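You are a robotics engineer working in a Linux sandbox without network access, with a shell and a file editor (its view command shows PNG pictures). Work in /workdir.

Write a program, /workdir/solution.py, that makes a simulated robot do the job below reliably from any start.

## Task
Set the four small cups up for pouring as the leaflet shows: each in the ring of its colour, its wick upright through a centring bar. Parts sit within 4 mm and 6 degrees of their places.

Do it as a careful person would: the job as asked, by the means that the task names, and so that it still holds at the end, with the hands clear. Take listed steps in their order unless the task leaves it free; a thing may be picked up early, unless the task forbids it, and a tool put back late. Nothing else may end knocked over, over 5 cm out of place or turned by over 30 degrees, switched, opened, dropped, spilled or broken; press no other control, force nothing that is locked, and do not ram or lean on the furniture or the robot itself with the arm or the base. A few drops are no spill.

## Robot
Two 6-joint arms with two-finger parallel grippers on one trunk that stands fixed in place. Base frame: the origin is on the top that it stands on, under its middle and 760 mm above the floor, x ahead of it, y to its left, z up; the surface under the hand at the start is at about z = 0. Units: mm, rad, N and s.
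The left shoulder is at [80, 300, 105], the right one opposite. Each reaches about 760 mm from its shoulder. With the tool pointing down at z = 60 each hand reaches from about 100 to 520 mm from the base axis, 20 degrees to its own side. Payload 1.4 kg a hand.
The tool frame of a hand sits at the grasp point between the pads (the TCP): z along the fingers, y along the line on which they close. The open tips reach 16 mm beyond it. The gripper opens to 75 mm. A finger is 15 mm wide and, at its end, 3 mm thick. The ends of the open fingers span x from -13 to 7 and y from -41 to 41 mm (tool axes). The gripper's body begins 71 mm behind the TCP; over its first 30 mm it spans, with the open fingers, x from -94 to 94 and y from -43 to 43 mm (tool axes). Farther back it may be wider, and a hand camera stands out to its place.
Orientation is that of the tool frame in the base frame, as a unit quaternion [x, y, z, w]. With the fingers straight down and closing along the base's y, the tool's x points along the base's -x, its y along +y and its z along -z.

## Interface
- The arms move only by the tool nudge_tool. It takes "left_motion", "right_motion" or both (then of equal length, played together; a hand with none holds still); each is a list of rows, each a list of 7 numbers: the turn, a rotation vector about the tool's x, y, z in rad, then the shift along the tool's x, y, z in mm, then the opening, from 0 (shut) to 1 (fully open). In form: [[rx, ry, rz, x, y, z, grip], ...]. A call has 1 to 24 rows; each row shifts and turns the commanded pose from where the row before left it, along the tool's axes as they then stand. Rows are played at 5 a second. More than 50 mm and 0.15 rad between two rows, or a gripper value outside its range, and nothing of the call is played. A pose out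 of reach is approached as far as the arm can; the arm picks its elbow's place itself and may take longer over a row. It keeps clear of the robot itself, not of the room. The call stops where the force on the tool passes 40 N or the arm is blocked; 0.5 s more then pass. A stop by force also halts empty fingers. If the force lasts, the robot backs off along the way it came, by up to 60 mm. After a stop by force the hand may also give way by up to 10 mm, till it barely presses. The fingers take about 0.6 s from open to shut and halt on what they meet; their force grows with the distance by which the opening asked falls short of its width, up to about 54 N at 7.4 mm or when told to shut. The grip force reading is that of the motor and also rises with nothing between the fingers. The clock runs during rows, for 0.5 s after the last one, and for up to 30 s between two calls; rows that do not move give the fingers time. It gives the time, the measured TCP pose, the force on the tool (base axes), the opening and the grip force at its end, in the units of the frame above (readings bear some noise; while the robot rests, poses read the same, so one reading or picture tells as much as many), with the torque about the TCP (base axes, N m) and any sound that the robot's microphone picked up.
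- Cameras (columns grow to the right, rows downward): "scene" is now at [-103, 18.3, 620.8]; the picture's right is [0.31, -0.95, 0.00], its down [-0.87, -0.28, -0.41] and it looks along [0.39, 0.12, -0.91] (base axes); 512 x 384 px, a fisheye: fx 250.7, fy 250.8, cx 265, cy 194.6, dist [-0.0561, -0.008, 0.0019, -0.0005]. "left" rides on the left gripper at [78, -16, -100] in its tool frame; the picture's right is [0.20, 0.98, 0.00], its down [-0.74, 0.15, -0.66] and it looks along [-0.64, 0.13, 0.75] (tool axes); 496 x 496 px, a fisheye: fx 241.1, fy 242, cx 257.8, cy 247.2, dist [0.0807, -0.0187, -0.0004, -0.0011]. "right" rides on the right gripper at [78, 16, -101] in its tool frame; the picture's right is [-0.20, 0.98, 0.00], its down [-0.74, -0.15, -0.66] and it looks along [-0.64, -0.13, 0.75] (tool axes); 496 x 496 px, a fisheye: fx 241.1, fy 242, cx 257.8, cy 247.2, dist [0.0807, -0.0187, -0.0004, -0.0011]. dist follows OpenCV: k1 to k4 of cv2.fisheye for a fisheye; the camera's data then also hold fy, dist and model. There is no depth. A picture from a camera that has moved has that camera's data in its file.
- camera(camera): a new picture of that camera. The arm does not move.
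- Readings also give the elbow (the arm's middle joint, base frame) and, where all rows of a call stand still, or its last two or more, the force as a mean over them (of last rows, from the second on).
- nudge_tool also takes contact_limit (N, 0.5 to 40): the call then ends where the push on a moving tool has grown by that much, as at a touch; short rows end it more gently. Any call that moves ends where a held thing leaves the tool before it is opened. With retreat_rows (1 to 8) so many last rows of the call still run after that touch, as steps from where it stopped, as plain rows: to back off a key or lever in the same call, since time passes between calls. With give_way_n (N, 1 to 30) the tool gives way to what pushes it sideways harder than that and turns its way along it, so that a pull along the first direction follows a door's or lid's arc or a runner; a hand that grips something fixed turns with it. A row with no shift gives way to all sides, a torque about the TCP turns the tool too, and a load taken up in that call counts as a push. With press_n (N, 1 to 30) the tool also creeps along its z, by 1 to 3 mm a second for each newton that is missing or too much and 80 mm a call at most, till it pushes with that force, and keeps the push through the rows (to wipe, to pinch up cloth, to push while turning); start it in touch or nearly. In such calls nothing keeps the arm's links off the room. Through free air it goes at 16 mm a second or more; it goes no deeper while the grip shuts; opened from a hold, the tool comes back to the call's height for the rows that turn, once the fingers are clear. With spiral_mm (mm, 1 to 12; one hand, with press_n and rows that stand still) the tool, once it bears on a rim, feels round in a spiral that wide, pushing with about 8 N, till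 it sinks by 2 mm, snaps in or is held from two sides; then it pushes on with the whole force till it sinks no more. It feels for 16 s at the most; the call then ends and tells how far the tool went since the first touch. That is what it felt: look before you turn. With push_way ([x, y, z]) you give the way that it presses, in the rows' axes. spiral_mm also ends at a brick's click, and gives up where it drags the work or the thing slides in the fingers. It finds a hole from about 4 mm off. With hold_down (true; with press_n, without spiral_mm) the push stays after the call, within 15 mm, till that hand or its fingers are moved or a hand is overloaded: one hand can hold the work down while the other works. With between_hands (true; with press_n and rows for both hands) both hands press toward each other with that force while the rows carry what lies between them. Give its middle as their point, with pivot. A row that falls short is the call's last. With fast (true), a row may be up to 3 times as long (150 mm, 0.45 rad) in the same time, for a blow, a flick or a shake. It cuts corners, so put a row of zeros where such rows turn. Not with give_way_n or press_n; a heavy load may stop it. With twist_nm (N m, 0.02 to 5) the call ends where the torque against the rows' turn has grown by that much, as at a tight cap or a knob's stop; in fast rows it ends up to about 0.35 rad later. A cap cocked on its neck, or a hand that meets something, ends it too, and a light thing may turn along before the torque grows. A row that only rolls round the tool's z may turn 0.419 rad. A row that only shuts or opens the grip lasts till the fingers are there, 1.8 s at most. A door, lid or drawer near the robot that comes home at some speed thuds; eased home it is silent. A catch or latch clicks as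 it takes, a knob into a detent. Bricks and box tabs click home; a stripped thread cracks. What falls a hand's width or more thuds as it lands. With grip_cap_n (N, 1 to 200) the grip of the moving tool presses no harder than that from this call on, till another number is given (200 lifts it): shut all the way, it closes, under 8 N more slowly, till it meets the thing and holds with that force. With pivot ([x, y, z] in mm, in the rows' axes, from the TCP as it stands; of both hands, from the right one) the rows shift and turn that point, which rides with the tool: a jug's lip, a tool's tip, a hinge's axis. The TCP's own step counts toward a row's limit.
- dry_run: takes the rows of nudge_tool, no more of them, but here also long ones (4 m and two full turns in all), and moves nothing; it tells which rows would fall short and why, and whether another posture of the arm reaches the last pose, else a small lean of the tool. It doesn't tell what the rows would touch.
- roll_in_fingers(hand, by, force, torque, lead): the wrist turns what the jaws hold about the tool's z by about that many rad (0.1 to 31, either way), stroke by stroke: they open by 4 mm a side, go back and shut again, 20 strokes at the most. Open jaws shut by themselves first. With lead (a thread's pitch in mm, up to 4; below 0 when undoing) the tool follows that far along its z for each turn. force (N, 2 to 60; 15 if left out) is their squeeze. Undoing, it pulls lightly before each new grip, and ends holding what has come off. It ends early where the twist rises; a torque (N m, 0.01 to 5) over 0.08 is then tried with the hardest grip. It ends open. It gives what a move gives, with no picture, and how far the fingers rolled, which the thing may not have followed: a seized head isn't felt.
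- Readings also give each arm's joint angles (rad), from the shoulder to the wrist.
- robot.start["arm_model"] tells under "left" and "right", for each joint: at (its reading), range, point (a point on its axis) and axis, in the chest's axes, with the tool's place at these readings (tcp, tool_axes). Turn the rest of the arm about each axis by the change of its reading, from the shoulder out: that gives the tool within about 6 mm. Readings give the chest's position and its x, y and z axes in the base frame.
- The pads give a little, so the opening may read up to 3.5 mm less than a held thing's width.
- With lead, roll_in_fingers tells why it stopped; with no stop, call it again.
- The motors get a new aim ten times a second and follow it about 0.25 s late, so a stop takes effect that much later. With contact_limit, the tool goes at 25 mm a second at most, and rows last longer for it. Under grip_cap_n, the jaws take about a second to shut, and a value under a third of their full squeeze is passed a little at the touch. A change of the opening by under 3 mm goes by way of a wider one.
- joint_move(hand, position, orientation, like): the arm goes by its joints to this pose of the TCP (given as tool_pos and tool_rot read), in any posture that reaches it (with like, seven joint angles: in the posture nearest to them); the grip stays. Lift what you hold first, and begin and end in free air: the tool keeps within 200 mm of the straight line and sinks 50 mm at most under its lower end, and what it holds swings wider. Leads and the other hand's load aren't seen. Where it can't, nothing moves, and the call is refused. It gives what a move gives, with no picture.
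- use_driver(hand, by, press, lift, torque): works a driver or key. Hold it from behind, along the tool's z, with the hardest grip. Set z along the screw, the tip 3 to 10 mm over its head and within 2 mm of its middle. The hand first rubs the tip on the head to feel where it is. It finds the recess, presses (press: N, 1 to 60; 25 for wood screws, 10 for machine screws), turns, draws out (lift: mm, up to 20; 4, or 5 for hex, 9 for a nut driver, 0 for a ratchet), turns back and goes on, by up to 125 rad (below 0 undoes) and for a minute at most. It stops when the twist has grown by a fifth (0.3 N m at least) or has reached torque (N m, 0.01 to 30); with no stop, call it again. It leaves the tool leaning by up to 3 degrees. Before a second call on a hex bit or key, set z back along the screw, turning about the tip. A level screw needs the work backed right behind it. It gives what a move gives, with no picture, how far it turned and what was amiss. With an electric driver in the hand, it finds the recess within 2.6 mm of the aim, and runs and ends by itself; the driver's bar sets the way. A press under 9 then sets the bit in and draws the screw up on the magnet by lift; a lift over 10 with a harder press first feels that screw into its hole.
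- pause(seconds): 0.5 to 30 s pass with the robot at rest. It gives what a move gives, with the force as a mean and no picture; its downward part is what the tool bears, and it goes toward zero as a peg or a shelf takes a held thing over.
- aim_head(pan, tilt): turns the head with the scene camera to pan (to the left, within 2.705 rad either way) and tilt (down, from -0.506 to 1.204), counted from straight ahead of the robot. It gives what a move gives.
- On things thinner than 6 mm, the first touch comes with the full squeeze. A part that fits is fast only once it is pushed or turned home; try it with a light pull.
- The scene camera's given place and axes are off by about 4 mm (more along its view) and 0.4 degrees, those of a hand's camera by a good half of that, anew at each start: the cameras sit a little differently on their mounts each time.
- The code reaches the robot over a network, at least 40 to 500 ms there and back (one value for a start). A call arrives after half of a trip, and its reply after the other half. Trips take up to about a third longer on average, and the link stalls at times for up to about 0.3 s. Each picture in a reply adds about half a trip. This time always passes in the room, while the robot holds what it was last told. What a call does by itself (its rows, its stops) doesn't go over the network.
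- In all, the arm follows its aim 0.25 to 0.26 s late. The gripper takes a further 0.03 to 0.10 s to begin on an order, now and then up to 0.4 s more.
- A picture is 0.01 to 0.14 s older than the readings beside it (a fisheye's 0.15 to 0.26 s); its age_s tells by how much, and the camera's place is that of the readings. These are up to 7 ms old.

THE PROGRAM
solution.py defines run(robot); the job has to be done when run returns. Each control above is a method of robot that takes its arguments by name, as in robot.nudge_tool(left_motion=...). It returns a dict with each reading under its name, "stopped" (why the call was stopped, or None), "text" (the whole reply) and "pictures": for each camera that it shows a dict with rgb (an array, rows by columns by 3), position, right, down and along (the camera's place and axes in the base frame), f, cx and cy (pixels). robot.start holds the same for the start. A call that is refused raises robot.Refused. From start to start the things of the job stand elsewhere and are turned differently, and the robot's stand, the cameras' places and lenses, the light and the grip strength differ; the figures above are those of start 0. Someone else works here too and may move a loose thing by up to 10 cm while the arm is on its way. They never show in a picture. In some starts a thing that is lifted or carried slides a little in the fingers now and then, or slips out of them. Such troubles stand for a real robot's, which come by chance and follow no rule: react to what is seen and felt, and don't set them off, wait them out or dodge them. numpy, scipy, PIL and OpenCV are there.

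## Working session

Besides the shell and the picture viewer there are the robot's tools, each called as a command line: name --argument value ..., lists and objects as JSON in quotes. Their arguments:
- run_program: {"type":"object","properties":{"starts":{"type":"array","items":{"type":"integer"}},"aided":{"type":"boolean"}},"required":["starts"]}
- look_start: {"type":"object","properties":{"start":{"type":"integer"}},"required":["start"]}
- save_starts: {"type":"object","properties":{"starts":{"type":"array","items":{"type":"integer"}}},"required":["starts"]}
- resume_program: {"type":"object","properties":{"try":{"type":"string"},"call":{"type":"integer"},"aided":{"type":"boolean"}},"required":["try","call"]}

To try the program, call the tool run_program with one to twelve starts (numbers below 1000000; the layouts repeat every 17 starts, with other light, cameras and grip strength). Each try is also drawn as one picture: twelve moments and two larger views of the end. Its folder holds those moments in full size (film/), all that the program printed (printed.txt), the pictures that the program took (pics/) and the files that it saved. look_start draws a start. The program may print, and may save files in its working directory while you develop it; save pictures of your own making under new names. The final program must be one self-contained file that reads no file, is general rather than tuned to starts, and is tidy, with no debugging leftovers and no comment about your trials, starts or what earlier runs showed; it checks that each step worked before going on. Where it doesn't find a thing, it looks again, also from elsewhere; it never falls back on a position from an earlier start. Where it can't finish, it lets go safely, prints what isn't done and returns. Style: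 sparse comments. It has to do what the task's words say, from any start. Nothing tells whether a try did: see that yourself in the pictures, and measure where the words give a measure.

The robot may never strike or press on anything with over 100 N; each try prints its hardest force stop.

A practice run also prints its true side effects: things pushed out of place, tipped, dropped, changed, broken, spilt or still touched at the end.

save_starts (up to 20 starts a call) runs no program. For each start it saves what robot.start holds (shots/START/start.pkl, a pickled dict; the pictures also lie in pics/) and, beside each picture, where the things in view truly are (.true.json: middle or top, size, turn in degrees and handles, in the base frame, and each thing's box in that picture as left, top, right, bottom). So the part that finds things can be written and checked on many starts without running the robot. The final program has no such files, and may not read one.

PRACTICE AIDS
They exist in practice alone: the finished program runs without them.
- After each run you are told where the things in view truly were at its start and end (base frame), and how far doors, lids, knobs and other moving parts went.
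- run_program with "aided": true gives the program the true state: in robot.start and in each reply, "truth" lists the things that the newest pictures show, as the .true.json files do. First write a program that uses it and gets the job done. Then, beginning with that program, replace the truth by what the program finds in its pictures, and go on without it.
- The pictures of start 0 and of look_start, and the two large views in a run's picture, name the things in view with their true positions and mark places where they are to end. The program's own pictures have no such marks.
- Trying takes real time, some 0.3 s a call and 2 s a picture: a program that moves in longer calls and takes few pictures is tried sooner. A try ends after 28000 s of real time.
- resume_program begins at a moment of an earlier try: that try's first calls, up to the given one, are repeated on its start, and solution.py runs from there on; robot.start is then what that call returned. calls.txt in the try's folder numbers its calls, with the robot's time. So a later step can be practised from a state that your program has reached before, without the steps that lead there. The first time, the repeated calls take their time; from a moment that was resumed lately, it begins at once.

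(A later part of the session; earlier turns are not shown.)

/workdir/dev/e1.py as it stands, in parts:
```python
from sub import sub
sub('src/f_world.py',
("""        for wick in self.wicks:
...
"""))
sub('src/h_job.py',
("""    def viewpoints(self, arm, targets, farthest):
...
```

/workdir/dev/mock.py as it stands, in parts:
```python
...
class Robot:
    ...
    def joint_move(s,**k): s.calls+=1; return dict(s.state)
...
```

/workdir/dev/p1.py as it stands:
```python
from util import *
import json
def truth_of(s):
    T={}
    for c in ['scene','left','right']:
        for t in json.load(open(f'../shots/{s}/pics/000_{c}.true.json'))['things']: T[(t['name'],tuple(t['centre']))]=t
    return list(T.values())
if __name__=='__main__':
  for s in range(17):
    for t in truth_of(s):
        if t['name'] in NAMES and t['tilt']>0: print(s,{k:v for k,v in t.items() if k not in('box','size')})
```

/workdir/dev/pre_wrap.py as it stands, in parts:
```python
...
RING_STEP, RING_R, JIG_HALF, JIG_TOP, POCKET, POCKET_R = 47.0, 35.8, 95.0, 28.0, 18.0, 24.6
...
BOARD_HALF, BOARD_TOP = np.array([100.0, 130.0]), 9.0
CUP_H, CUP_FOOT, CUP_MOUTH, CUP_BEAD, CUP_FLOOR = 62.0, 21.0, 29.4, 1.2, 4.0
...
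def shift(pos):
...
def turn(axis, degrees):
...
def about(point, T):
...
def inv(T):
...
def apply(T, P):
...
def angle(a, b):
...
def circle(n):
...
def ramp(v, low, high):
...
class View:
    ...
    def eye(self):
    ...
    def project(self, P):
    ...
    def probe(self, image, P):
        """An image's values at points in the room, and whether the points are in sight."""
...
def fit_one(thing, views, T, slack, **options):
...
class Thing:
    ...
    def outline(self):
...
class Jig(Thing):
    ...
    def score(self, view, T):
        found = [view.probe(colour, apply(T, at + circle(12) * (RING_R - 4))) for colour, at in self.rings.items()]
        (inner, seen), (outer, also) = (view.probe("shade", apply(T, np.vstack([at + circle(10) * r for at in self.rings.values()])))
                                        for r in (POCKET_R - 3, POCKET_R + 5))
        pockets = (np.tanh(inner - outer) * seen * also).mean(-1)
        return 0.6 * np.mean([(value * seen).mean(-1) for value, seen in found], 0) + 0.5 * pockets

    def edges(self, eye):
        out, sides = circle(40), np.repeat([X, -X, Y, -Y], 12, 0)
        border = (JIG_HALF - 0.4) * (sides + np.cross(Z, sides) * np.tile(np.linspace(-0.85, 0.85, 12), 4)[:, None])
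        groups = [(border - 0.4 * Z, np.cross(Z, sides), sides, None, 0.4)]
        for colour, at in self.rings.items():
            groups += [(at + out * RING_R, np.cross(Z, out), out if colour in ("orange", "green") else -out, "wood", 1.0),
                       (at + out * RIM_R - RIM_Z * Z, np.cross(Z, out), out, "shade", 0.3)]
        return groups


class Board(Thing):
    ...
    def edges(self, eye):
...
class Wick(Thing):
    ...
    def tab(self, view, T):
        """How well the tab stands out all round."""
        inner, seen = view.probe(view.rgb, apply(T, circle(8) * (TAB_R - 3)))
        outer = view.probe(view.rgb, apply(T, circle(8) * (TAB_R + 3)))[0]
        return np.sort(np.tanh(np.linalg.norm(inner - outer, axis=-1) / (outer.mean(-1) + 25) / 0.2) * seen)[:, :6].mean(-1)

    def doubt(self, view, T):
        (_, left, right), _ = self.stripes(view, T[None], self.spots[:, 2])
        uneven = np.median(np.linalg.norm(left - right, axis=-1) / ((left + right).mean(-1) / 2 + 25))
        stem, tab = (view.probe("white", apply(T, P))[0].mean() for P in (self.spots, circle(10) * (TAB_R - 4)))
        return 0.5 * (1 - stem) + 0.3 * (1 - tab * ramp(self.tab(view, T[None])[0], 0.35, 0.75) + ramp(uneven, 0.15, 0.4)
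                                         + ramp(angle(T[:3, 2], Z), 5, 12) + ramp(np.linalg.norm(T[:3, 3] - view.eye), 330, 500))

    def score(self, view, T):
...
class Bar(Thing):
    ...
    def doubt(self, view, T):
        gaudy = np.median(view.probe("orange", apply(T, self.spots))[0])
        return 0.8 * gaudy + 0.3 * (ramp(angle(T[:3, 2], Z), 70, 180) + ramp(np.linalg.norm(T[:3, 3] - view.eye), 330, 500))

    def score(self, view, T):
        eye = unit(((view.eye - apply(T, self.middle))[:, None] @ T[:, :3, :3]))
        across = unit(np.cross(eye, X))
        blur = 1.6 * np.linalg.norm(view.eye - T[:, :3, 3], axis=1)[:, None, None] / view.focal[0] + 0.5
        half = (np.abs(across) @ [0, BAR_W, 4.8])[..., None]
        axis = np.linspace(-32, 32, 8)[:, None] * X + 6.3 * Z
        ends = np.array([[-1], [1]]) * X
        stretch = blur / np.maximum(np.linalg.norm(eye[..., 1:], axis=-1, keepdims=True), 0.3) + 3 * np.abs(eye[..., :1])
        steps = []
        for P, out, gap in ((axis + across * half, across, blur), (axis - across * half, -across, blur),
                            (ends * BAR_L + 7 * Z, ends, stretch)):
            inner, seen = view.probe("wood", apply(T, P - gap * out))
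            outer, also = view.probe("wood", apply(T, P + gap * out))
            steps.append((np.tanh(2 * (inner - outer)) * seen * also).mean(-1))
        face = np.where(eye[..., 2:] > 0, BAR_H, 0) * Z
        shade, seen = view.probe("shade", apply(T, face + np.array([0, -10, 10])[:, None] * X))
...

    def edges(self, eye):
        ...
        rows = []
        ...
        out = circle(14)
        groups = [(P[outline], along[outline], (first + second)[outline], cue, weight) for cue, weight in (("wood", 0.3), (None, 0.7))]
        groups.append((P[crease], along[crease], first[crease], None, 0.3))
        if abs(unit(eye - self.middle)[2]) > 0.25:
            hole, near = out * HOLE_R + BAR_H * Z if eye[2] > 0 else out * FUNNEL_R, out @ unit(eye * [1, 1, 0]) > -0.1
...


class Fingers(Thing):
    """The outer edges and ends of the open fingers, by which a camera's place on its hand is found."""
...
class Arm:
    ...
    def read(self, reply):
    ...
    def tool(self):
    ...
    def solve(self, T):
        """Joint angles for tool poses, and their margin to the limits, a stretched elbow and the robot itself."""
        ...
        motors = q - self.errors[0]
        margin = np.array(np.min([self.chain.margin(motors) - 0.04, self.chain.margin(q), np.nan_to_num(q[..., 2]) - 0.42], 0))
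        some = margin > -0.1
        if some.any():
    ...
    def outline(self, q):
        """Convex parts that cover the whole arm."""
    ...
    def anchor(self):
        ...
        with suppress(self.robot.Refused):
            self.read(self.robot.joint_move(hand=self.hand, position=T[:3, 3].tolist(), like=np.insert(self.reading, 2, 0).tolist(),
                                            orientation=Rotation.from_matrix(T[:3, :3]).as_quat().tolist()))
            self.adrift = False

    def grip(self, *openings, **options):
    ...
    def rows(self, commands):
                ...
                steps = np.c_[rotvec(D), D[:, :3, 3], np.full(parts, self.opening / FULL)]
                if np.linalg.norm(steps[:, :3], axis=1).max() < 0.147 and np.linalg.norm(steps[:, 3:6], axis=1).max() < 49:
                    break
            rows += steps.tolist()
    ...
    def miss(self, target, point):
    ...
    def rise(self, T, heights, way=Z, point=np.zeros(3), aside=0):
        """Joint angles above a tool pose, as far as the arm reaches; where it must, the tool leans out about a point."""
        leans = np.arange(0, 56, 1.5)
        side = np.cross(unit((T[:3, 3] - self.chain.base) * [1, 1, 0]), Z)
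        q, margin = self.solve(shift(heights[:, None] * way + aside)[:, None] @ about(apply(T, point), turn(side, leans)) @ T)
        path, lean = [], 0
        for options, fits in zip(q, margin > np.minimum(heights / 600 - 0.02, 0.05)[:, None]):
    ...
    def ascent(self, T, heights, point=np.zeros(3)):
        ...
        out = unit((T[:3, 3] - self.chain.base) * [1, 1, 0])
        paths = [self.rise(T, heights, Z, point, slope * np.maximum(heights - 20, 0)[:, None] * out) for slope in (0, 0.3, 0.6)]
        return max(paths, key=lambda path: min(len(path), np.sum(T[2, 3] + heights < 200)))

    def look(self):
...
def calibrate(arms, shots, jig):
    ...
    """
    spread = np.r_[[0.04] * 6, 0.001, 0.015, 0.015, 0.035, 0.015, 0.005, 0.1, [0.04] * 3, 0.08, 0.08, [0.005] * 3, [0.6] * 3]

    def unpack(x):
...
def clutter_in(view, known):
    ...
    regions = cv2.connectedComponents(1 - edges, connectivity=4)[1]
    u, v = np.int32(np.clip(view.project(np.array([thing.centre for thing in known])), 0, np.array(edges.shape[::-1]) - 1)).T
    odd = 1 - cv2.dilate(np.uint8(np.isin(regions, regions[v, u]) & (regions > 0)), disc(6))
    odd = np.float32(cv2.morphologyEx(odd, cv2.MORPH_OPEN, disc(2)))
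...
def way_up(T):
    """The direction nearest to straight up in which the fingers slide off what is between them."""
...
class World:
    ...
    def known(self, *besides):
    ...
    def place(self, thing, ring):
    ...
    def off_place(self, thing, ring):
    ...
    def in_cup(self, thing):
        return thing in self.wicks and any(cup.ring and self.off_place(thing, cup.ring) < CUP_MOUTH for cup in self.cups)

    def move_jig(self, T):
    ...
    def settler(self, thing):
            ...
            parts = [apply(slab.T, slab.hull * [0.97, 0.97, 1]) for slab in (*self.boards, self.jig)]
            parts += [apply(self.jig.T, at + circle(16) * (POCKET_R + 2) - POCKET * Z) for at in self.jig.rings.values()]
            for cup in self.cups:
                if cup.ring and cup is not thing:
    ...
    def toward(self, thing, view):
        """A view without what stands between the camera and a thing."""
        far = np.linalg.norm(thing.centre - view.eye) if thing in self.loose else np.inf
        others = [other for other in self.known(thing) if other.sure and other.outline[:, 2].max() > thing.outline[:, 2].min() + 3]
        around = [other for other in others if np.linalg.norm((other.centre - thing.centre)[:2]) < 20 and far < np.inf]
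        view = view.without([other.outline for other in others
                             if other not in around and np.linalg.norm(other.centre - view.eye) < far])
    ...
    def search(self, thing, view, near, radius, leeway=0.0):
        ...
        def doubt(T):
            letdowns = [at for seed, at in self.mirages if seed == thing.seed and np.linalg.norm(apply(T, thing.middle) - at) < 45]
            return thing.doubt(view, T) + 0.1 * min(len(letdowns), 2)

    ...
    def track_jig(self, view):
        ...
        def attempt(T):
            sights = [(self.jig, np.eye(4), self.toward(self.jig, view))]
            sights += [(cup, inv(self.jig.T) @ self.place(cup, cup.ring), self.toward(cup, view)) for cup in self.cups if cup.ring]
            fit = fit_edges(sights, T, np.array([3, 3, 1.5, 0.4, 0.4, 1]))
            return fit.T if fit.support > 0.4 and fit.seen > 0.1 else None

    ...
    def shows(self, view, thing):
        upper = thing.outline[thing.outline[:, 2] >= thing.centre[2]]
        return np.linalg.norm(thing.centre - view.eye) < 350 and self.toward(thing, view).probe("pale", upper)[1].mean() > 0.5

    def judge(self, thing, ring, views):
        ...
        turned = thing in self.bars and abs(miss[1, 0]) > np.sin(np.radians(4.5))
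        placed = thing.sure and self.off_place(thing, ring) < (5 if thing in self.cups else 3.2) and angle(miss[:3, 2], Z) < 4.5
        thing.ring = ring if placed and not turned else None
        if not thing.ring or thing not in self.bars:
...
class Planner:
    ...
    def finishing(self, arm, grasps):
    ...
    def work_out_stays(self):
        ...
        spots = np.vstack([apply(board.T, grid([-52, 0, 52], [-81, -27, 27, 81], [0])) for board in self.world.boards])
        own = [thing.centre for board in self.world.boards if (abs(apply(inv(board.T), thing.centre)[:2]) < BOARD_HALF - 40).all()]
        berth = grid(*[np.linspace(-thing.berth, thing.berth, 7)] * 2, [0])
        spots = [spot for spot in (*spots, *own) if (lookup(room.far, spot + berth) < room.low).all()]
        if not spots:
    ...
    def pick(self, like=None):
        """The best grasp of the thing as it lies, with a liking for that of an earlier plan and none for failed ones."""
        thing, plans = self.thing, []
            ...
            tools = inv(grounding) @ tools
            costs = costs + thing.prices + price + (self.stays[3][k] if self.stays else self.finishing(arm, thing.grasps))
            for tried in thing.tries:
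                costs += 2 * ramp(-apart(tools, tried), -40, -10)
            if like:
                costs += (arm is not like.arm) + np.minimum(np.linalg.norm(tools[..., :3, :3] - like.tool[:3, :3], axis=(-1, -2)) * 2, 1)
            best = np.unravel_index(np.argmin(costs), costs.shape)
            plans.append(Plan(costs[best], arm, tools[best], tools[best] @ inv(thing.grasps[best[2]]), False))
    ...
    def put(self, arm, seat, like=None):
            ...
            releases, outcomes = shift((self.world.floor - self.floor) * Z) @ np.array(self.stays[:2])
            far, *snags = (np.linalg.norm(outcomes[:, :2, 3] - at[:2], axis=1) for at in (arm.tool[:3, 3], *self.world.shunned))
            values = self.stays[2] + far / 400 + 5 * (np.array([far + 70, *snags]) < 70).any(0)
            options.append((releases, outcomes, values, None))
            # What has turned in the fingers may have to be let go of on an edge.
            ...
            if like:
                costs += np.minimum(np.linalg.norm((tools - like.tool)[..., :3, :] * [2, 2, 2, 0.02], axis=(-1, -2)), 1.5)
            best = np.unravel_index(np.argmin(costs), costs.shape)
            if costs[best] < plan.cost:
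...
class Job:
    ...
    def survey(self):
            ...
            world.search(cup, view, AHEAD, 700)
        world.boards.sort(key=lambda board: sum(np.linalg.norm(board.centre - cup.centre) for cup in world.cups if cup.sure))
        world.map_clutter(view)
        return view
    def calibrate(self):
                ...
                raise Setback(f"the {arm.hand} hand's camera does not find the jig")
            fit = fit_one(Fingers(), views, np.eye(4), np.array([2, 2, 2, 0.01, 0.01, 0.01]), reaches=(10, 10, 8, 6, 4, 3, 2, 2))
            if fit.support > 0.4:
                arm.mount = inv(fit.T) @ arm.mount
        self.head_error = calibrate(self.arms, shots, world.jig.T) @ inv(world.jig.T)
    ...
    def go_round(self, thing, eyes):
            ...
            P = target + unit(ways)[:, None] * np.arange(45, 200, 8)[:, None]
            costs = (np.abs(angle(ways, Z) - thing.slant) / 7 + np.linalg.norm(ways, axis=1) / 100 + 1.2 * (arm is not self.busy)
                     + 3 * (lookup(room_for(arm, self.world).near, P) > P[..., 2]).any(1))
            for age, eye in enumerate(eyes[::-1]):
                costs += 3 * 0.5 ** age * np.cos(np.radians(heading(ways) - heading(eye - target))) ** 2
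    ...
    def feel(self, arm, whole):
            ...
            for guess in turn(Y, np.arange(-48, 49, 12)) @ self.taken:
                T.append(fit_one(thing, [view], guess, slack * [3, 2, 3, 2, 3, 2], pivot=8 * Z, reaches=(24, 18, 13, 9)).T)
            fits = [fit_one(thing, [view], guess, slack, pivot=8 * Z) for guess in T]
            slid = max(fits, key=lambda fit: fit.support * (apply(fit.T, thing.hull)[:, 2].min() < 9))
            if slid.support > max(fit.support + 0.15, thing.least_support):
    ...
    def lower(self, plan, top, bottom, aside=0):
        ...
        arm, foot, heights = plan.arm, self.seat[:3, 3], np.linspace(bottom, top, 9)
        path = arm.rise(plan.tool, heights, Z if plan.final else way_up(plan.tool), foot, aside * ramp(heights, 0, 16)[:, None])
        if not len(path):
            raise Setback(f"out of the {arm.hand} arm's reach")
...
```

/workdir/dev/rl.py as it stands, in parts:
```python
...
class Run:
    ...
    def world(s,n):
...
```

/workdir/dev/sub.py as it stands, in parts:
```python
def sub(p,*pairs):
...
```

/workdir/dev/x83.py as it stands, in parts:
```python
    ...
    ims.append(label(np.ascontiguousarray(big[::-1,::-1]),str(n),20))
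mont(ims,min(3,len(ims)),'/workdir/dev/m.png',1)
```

```bash
cd /workdir; rm -rf dev/src_026; cp -r src dev/src_026; cd dev; cat sub.py; cat > x90.py <<'EOF'
import os
from sub import sub
os.chdir('/workdir/dev')
sub('src/c_things.py',
('''        (inner, seen), (outer, also) = (view.probe("shade", apply(T, np.vstack([at + circle(10) * r for at in self.rings.values()])))
                                        for r in (POCKET_R - 3, POCKET_R + 5))
''','''        loops = (np.vstack([at + circle(10) * r for at in self.rings.values()]) for r in (POCKET_R - 3, POCKET_R + 5))
        (inner, seen), (outer, also) = (view.probe("shade", apply(T, P)) for P in loops)
'''),
('''            groups += [(at + out * RING_R, np.cross(Z, out), out if colour in ("orange", "green") else -out, "wood", 1.0),
''','''            paler = out if colour in ("orange", "green") else -out
            groups += [(at + out * RING_R, np.cross(Z, out), paler, "wood", 1.0),
'''),
('''        return np.sort(np.tanh(np.linalg.norm(inner - outer, axis=-1) / (outer.mean(-1) + 25) / 0.2) * seen)[:, :6].mean(-1)
''','''        contrast = np.linalg.norm(inner - outer, axis=-1) / (outer.mean(-1) + 25)
        return np.sort(np.tanh(contrast / 0.2) * seen)[:, :6].mean(-1)
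'''),
('''        return 0.5 * (1 - stem) + 0.3 * (1 - tab * ramp(self.tab(view, T[None])[0], 0.35, 0.75) + ramp(uneven, 0.15, 0.4)
                                         + ramp(angle(T[:3, 2], Z), 5, 12) + ramp(np.linalg.norm(T[:3, 3] - view.eye), 330, 500))
''','''        tab *= ramp(self.tab(view, T[None])[0], 0.35, 0.75)
        tilt, far = angle(T[:3, 2], Z), np.linalg.norm(T[:3, 3] - view.eye)
        return 0.5 * (1 - stem) + 0.3 * (1 - tab + ramp(uneven, 0.15, 0.4) + ramp(tilt, 5, 12) + ramp(far, 330, 500))
'''),
('''        return 0.8 * gaudy + 0.3 * (ramp(angle(T[:3, 2], Z), 70, 180) + ramp(np.linalg.norm(T[:3, 3] - view.eye), 330, 500))
''','''        tilt, far = angle(T[:3, 2], Z), np.linalg.norm(T[:3, 3] - view.eye)
        return 0.8 * gaudy + 0.3 * (ramp(tilt, 70, 180) + ramp(far, 330, 500))
'''),
('''        stretch = blur / np.maximum(np.linalg.norm(eye[..., 1:], axis=-1, keepdims=True), 0.3) + 3 * np.abs(eye[..., :1])
''','''        broadside = np.linalg.norm(eye[..., 1:], axis=-1, keepdims=True)
        stretch = blur / np.maximum(broadside, 0.3) + 3 * np.abs(eye[..., :1])
'''),
('''        groups = [(P[outline], along[outline], (first + second)[outline], cue, weight) for cue, weight in (("wood", 0.3), (None, 0.7))]
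''','''        groups = [(P[outline], along[outline], (first + second)[outline], cue, weight)
                  for cue, weight in (("wood", 0.3), (None, 0.7))]
'''))
sub('src/d_arm.py',
('''        margin = np.array(np.min([self.chain.margin(motors) - 0.04, self.chain.margin(q), np.nan_to_num(q[..., 2]) - 0.42], 0))
''','''        elbow = np.nan_to_num(q[..., 2]) - 0.42
        margin = np.array(np.min([self.chain.margin(motors) - 0.04, self.chain.margin(q), elbow], 0))
'''),
('''            self.read(self.robot.joint_move(hand=self.hand, position=T[:3, 3].tolist(), like=np.insert(self.reading, 2, 0).tolist(),
                                            orientation=Rotation.from_matrix(T[:3, :3]).as_quat().tolist()))
''','''            self.read(self.robot.joint_move(hand=self.hand, position=T[:3, 3].tolist(),
                                            orientation=Rotation.from_matrix(T[:3, :3]).as_quat().tolist(),
                                            like=np.insert(self.reading, 2, 0).tolist()))
'''),
('''                if np.linalg.norm(steps[:, :3], axis=1).max() < 0.147 and np.linalg.norm(steps[:, 3:6], axis=1).max() < 49:
''','''                if (np.linalg.norm(steps[:, :6].reshape(-1, 2, 3), axis=-1) < [0.147, 49]).all():
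'''),
('''"""Joint angles above a tool pose, as far as the arm reaches; where it must, the tool leans out about a point."""''',
 '''"""Joint angles above a tool pose, as far as the arm reaches; if it must, the tool leans about a point."""'''),
('''        q, margin = self.solve(shift(heights[:, None] * way + aside)[:, None] @ about(apply(T, point), turn(side, leans)) @ T)
''','''        lifts = shift(heights[:, None] * way + aside)[:, None]
        q, margin = self.solve(lifts @ about(apply(T, point), turn(side, leans)) @ T)
'''),
('''        paths = [self.rise(T, heights, Z, point, slope * np.maximum(heights - 20, 0)[:, None] * out) for slope in (0, 0.3, 0.6)]
''','''        paths = [self.rise(T, heights, Z, point, slope * np.maximum(heights - 20, 0)[:, None] * out)
                 for slope in (0, 0.3, 0.6)]
'''),
('''    spread = np.r_[[0.04] * 6, 0.001, 0.015, 0.015, 0.035, 0.015, 0.005, 0.1, [0.04] * 3, 0.08, 0.08, [0.005] * 3, [0.6] * 3]
''','''    offset, sag, give = [0.04] * 6, [0.001, 0.015, 0.015, 0.035, 0.015, 0.005], [0.1, 0.04, 0.04, 0.04, 0.08, 0.08]
    spread = np.r_[offset, sag, give, [0.005] * 3, [0.6] * 3]
'''))
sub('src/e_room.py',
('''    u, v = np.int32(np.clip(view.project(np.array([thing.centre for thing in known])), 0, np.array(edges.shape[::-1]) - 1)).T
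''','''    uv = view.project(np.array([thing.centre for thing in known]))
    u, v = np.int32(np.clip(uv, 0, np.array(edges.shape[::-1]) - 1)).T
'''))
sub('src/f_world.py',
('''        return thing in self.wicks and any(cup.ring and self.off_place(thing, cup.ring) < CUP_MOUTH for cup in self.cups)
''','''        return thing in self.wicks and any(self.off_place(thing, cup.ring) < CUP_MOUTH for cup in self.cups if cup.ring)
'''),
('''            parts += [apply(self.jig.T, at + circle(16) * (POCKET_R + 2) - POCKET * Z) for at in self.jig.rings.values()]
''','''            pocket = circle(16) * (POCKET_R + 2) - POCKET * Z
            parts += [apply(self.jig.T, at + pocket) for at in self.jig.rings.values()]
'''),
('''        others = [other for other in self.known(thing) if other.sure and other.outline[:, 2].max() > thing.outline[:, 2].min() + 3]
''','''        others = [other for other in self.known(thing)
                  if other.sure and other.outline[:, 2].max() > thing.outline[:, 2].min() + 3]
'''),
('''            letdowns = [at for seed, at in self.mirages if seed == thing.seed and np.linalg.norm(apply(T, thing.middle) - at) < 45]
''','''            centre = apply(T, thing.middle)
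            letdowns = [at for seed, at in self.mirages if seed == thing.seed and np.linalg.norm(centre - at) < 45]
'''),
('''            sights += [(cup, inv(self.jig.T) @ self.place(cup, cup.ring), self.toward(cup, view)) for cup in self.cups if cup.ring]
''','''            sights += [(cup, inv(self.jig.T) @ self.place(cup, cup.ring), self.toward(cup, view))
                       for cup in self.cups if cup.ring]
'''),
('''        return np.linalg.norm(thing.centre - view.eye) < 350 and self.toward(thing, view).probe("pale", upper)[1].mean() > 0.5
''','''        near = np.linalg.norm(thing.centre - view.eye) < 350
        return near and self.toward(thing, view).probe("pale", upper)[1].mean() > 0.5
'''),
('''        placed = thing.sure and self.off_place(thing, ring) < (5 if thing in self.cups else 3.2) and angle(miss[:3, 2], Z) < 4.5
''','''        near = self.off_place(thing, ring) < (5 if thing in self.cups else 3.2)
        placed = thing.sure and near and angle(miss[:3, 2], Z) < 4.5
'''))
sub('src/g_plan.py',
('''        own = [thing.centre for board in self.world.boards if (abs(apply(inv(board.T), thing.centre)[:2]) < BOARD_HALF - 40).all()]
''','''        own = [thing.centre for board in self.world.boards
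               if (abs(apply(inv(board.T), thing.centre)[:2]) < BOARD_HALF - 40).all()]
'''),
('''"""The best grasp of the thing as it lies, with a liking for that of an earlier plan and none for failed ones."""''',
 '''"""The best grasp of the thing as it lies, with a liking for an earlier plan's and none for failed ones."""'''),
('''            costs = costs + thing.prices + price + (self.stays[3][k] if self.stays else self.finishing(arm, thing.grasps))
''','''            onward = self.stays[3][k] if self.stays else self.finishing(arm, thing.grasps)
            costs = costs + thing.prices + price + onward
'''),
('''                costs += (arm is not like.arm) + np.minimum(np.linalg.norm(tools[..., :3, :3] - like.tool[:3, :3], axis=(-1, -2)) * 2, 1)
''','''                unlike = np.linalg.norm(tools[..., :3, :3] - like.tool[:3, :3], axis=(-1, -2))
                costs += (arm is not like.arm) + np.minimum(unlike * 2, 1)
'''),
('''            far, *snags = (np.linalg.norm(outcomes[:, :2, 3] - at[:2], axis=1) for at in (arm.tool[:3, 3], *self.world.shunned))
''','''            far, *snags = (np.linalg.norm(outcomes[:, :2, 3] - at[:2], axis=1)
                           for at in (arm.tool[:3, 3], *self.world.shunned))
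'''),
('''                costs += np.minimum(np.linalg.norm((tools - like.tool)[..., :3, :] * [2, 2, 2, 0.02], axis=(-1, -2)), 1.5)
''','''                unlike = np.linalg.norm((tools - like.tool)[..., :3, :] * [2, 2, 2, 0.02], axis=(-1, -2))
                costs += np.minimum(unlike, 1.5)
'''))
sub('src/h_job.py',
('''        world.boards.sort(key=lambda board: sum(np.linalg.norm(board.centre - cup.centre) for cup in world.cups if cup.sure))
''','''        found = [cup for cup in world.cups if cup.sure]
        world.boards.sort(key=lambda board: sum(np.linalg.norm(board.centre - cup.centre) for cup in found))
'''),
('''            fit = fit_one(Fingers(), views, np.eye(4), np.array([2, 2, 2, 0.01, 0.01, 0.01]), reaches=(10, 10, 8, 6, 4, 3, 2, 2))
''','''            fit = fit_one(Fingers(), views, np.eye(4), np.array([2, 2, 2, 0.01, 0.01, 0.01]),
                          reaches=(10, 10, 8, 6, 4, 3, 2, 2))
'''),
('''            costs = (np.abs(angle(ways, Z) - thing.slant) / 7 + np.linalg.norm(ways, axis=1) / 100 + 1.2 * (arm is not self.busy)
                     + 3 * (lookup''','''            costs = (np.abs(angle(ways, Z) - thing.slant) / 7 + np.linalg.norm(ways, axis=1) / 100
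                     + 1.2 * (arm is not self.busy)
                     + 3 * (lookup'''),
('''                T.append(fit_one(thing, [view], guess, slack * [3, 2, 3, 2, 3, 2], pivot=8 * Z, reaches=(24, 18, 13, 9)).T)
''','''                T.append(fit_one(thing, [view], guess, slack * [3, 2, 3, 2, 3, 2], pivot=8 * Z,
                                 reaches=(24, 18, 13, 9)).T)
'''),
('''        path = arm.rise(plan.tool, heights, Z if plan.final else way_up(plan.tool), foot, aside * ramp(heights, 0, 16)[:, None])
''','''        way = Z if plan.final else way_up(plan.tool)
        path = arm.rise(plan.tool, heights, way, foot, aside * ramp(heights, 0, 16)[:, None])
'''))
EOF
python x90.py; cd ..; ./build.sh final; awk 'length($0) > 120 { print FILENAME":"FNR": "$0 }' src/?_*.py; python -m pyflakes solution.py 2>&1 | head; diff dev/pre_wrap.py solution.py | grep -c '^[<>]'
```

```text
def sub(p,*pairs):
    p='/workdir/'+p; s=open(p).read()
    for a,b in pairs:
        assert a in s,(p,a)
        s=s.replace(a,b)
    open(p,'w').write(s)
python3.13: No module named pyflakes
100
```

```bash
cd /workdir/dev; sed -n 1,40p mock.py; timeout 550 python mock.py 5 2>&1 | tail -20
```

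```text
from util import *
from p1 import truth_of
import os
lib.LEAD*=1e-4; lib.GIVE*=0
class Robot:
    class Refused(Exception): pass
    def __init__(s,n):
        s.start=pickle.load(open(f'../shots/{n}/start.pkl','rb')); s.state=dict(s.start); s.K={h:Chain(s.start,h) for h in HANDS}
        s.T={h:s.K[h].forward(np.array(s.start[h+'_joint angles'])[JOINTS]) for h in HANDS}; s.t=0; s.calls=0; s.pics=0; s.w=5
    def nudge_tool(s,left_motion=None,right_motion=None,**k):
        h='left' if left_motion else 'right'; rows=left_motion or right_motion; s.calls+=1; s.t+=len(rows)*.2+.8
        assert len(rows)<=24
        for r in rows:
            assert np.linalg.norm(r[:3])<=.15 and np.linalg.norm(r[3:6])<=50 and 0<=r[6]<=1
            s.T[h]=s.T[h]@pose(r[:3],r[3:6]); q=s.K[h].inverse(s.T[h])
            if s.K[h].margin(q)<-.01: print('   LIMIT',h,q)
        s.state[h+'_joint angles']=np.insert(q,2,0); s.state[h+'_width']=max(r[6]*75,s.w); s.state['stopped']=None; s.state['text']=''
        return dict(s.state)
    def aim_head(s,**k): pass
    def joint_move(s,**k): s.calls+=1; return dict(s.state)
    def camera(s,camera): s.pics+=1; return s.start
def truth_all(n):
    L=truth_of(n); f=f'../runs/007_start{n}/log.pkl'; scene=None
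    if os.path.exists(f):
        D=pickle.load(open(f,'rb')); seen={(t['name'],tuple(t['centre'])) for t in L}
        for e in D['log']:
            for t in e.get('truth') or []:
                if not any(t['name']==u['name'] and np.linalg.norm(np.subtract(t['centre'],u['centre']))<8 for u in L): L.append(t)
        e=[e for e in D['log'] if e['tag']=='scene'][1]
        scene=View(e['p'],camT(e['p'])).without([P for h in HANDS for P in Arm(type('R',(),dict(start=D['start'])),h).outline(e['qs'][h])])
    return L,scene
def survey(s):
    W=s.world; L,scene=truth_all(N)
    for arm in s.arms: arm.move((arm.rise(arm.tool,np.linspace(10,90,9)),20),(arm.home,42))
    W.jig.T=true_jig(L)
    B=[t for t in L if 'board' in t['name']]
    wk=[t for t in L if 'waxed' in t['name']]
    y=wk[0]['centre'][1]
    B=[shift([*t['centre'][:2],9])@turn(Z,t['yaw']+90) for t in B]
    for c in (y+58,y+565):
 viewpoints left 272 [1.4  0.98 0.75 0.44 1.51 3.53]
 viewpoints right 456 [1.22 1.23 1.35 0.89 1.5  3.83]
 pink c->pi tilt  0 c 0.1 r [ 297. -120.   56.] r298 lean0 j6 90 j7 6 m0.41 => FINAL c0.0 r [182.  53.  57.] r374 lean0 j6 90 j7 -5 m0.27
 blue c->bl tilt  0 c 0.0 l [271. 271.  56.] r213 lean0 j6 90 j7 -6 m0.38 => FINAL c0.0 l [274.  62.  57.] r321 lean0 j6 90 j7 4 m0.38
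 green ->gr tilt  0 c 0.1 l [379. 432.  56.] r346 lean0 j6 90 j7 7 m0.34 => FINAL c0.0 l [178. 153.  57.] r189 lean0 j6 90 j7 -5 m0.20
 orange->or tilt  0 c 0.1 l [353. 356.  56.] r299 lean8 j6 91 j7 4 m0.56 => FINAL c0.0 l [271. 156.  57.] r256 lean8 j6 89 j7 -8 m0.57
 wick  ->gr tilt  0 c 0.5 r [ 225. -218.   90.] r184 lean20 j6 94 j7 12 m0.17 => FINAL c0.2 r [179. 150.  95.] r465 lean20 j6 89 j7 -2 m0.40
      views [(39, -111, 199), (58, -177, 246)]
 wick  ->or tilt  0 c 0.7 r [ 284. -215.   90.] r240 lean25 j6 93 j7 6 m0.44 => FINAL c0.3 r [273. 152.  95.] r500 lean25 j6 91 j7 3 m0.51
      views [(43, -126, 195), (61, -65, 247)]
 wick  ->pi tilt  0 c 0.3 r [ 346. -211.   90.] r299 lean10 j6 90 j7 2 m0.47 => FINAL c0.1 r [183.  57.  95.] r377 lean10 j6 89 j7 -6 m0.37
      views [(32, -113, 207), (60, 171, 257)]
 wick  ->bl tilt  0 c 0.3 r [ 405. -208.   90.] r357 lean15 j6 90 j7 -0 m0.53 => FINAL c0.1 r [277.  60.  95.] r420 lean15 j6 89 j7 -3 m0.42
      views [(35, -127, 203), (62, 160, 278)]
 bar   ->gr tilt  0 c 0.3 l [ 178. -120.   28.] r436 lean0 j6 90 j7 -35 m0.18 => FINAL c0.1 l [180. 142.  87.] r198 lean0 j6 90 j7 -29 m0.32
 bar   ->or tilt  0 c 0.7 r [438. -73.  29.] r441 lean25 j6 95 j7 12 m0.89 => FINAL c0.4 r [273. 159.  88.] r506 lean25 j6 78 j7 -26 m0.44
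 bar   ->pi tilt  0 c 0.2 r [ 301. -169.   28.] r274 lean10 j6 93 j7 16 m0.72 => FINAL c0.1 r [182.  64.  88.] r384 lean10 j6 87 j7 -20 m0.37
 bar   ->bl tilt  0 c 0.6 r [ 477. -232.   20.] r423 lean15 j6 75 j7 -77 m0.44 => FINAL c0.2 r [276.  66.  88.] r425 lean15 j6 82 j7 -32 m0.38
all cups, wicks and bars are in place
sim 487s calls 187 pics 81 cpu 25
```

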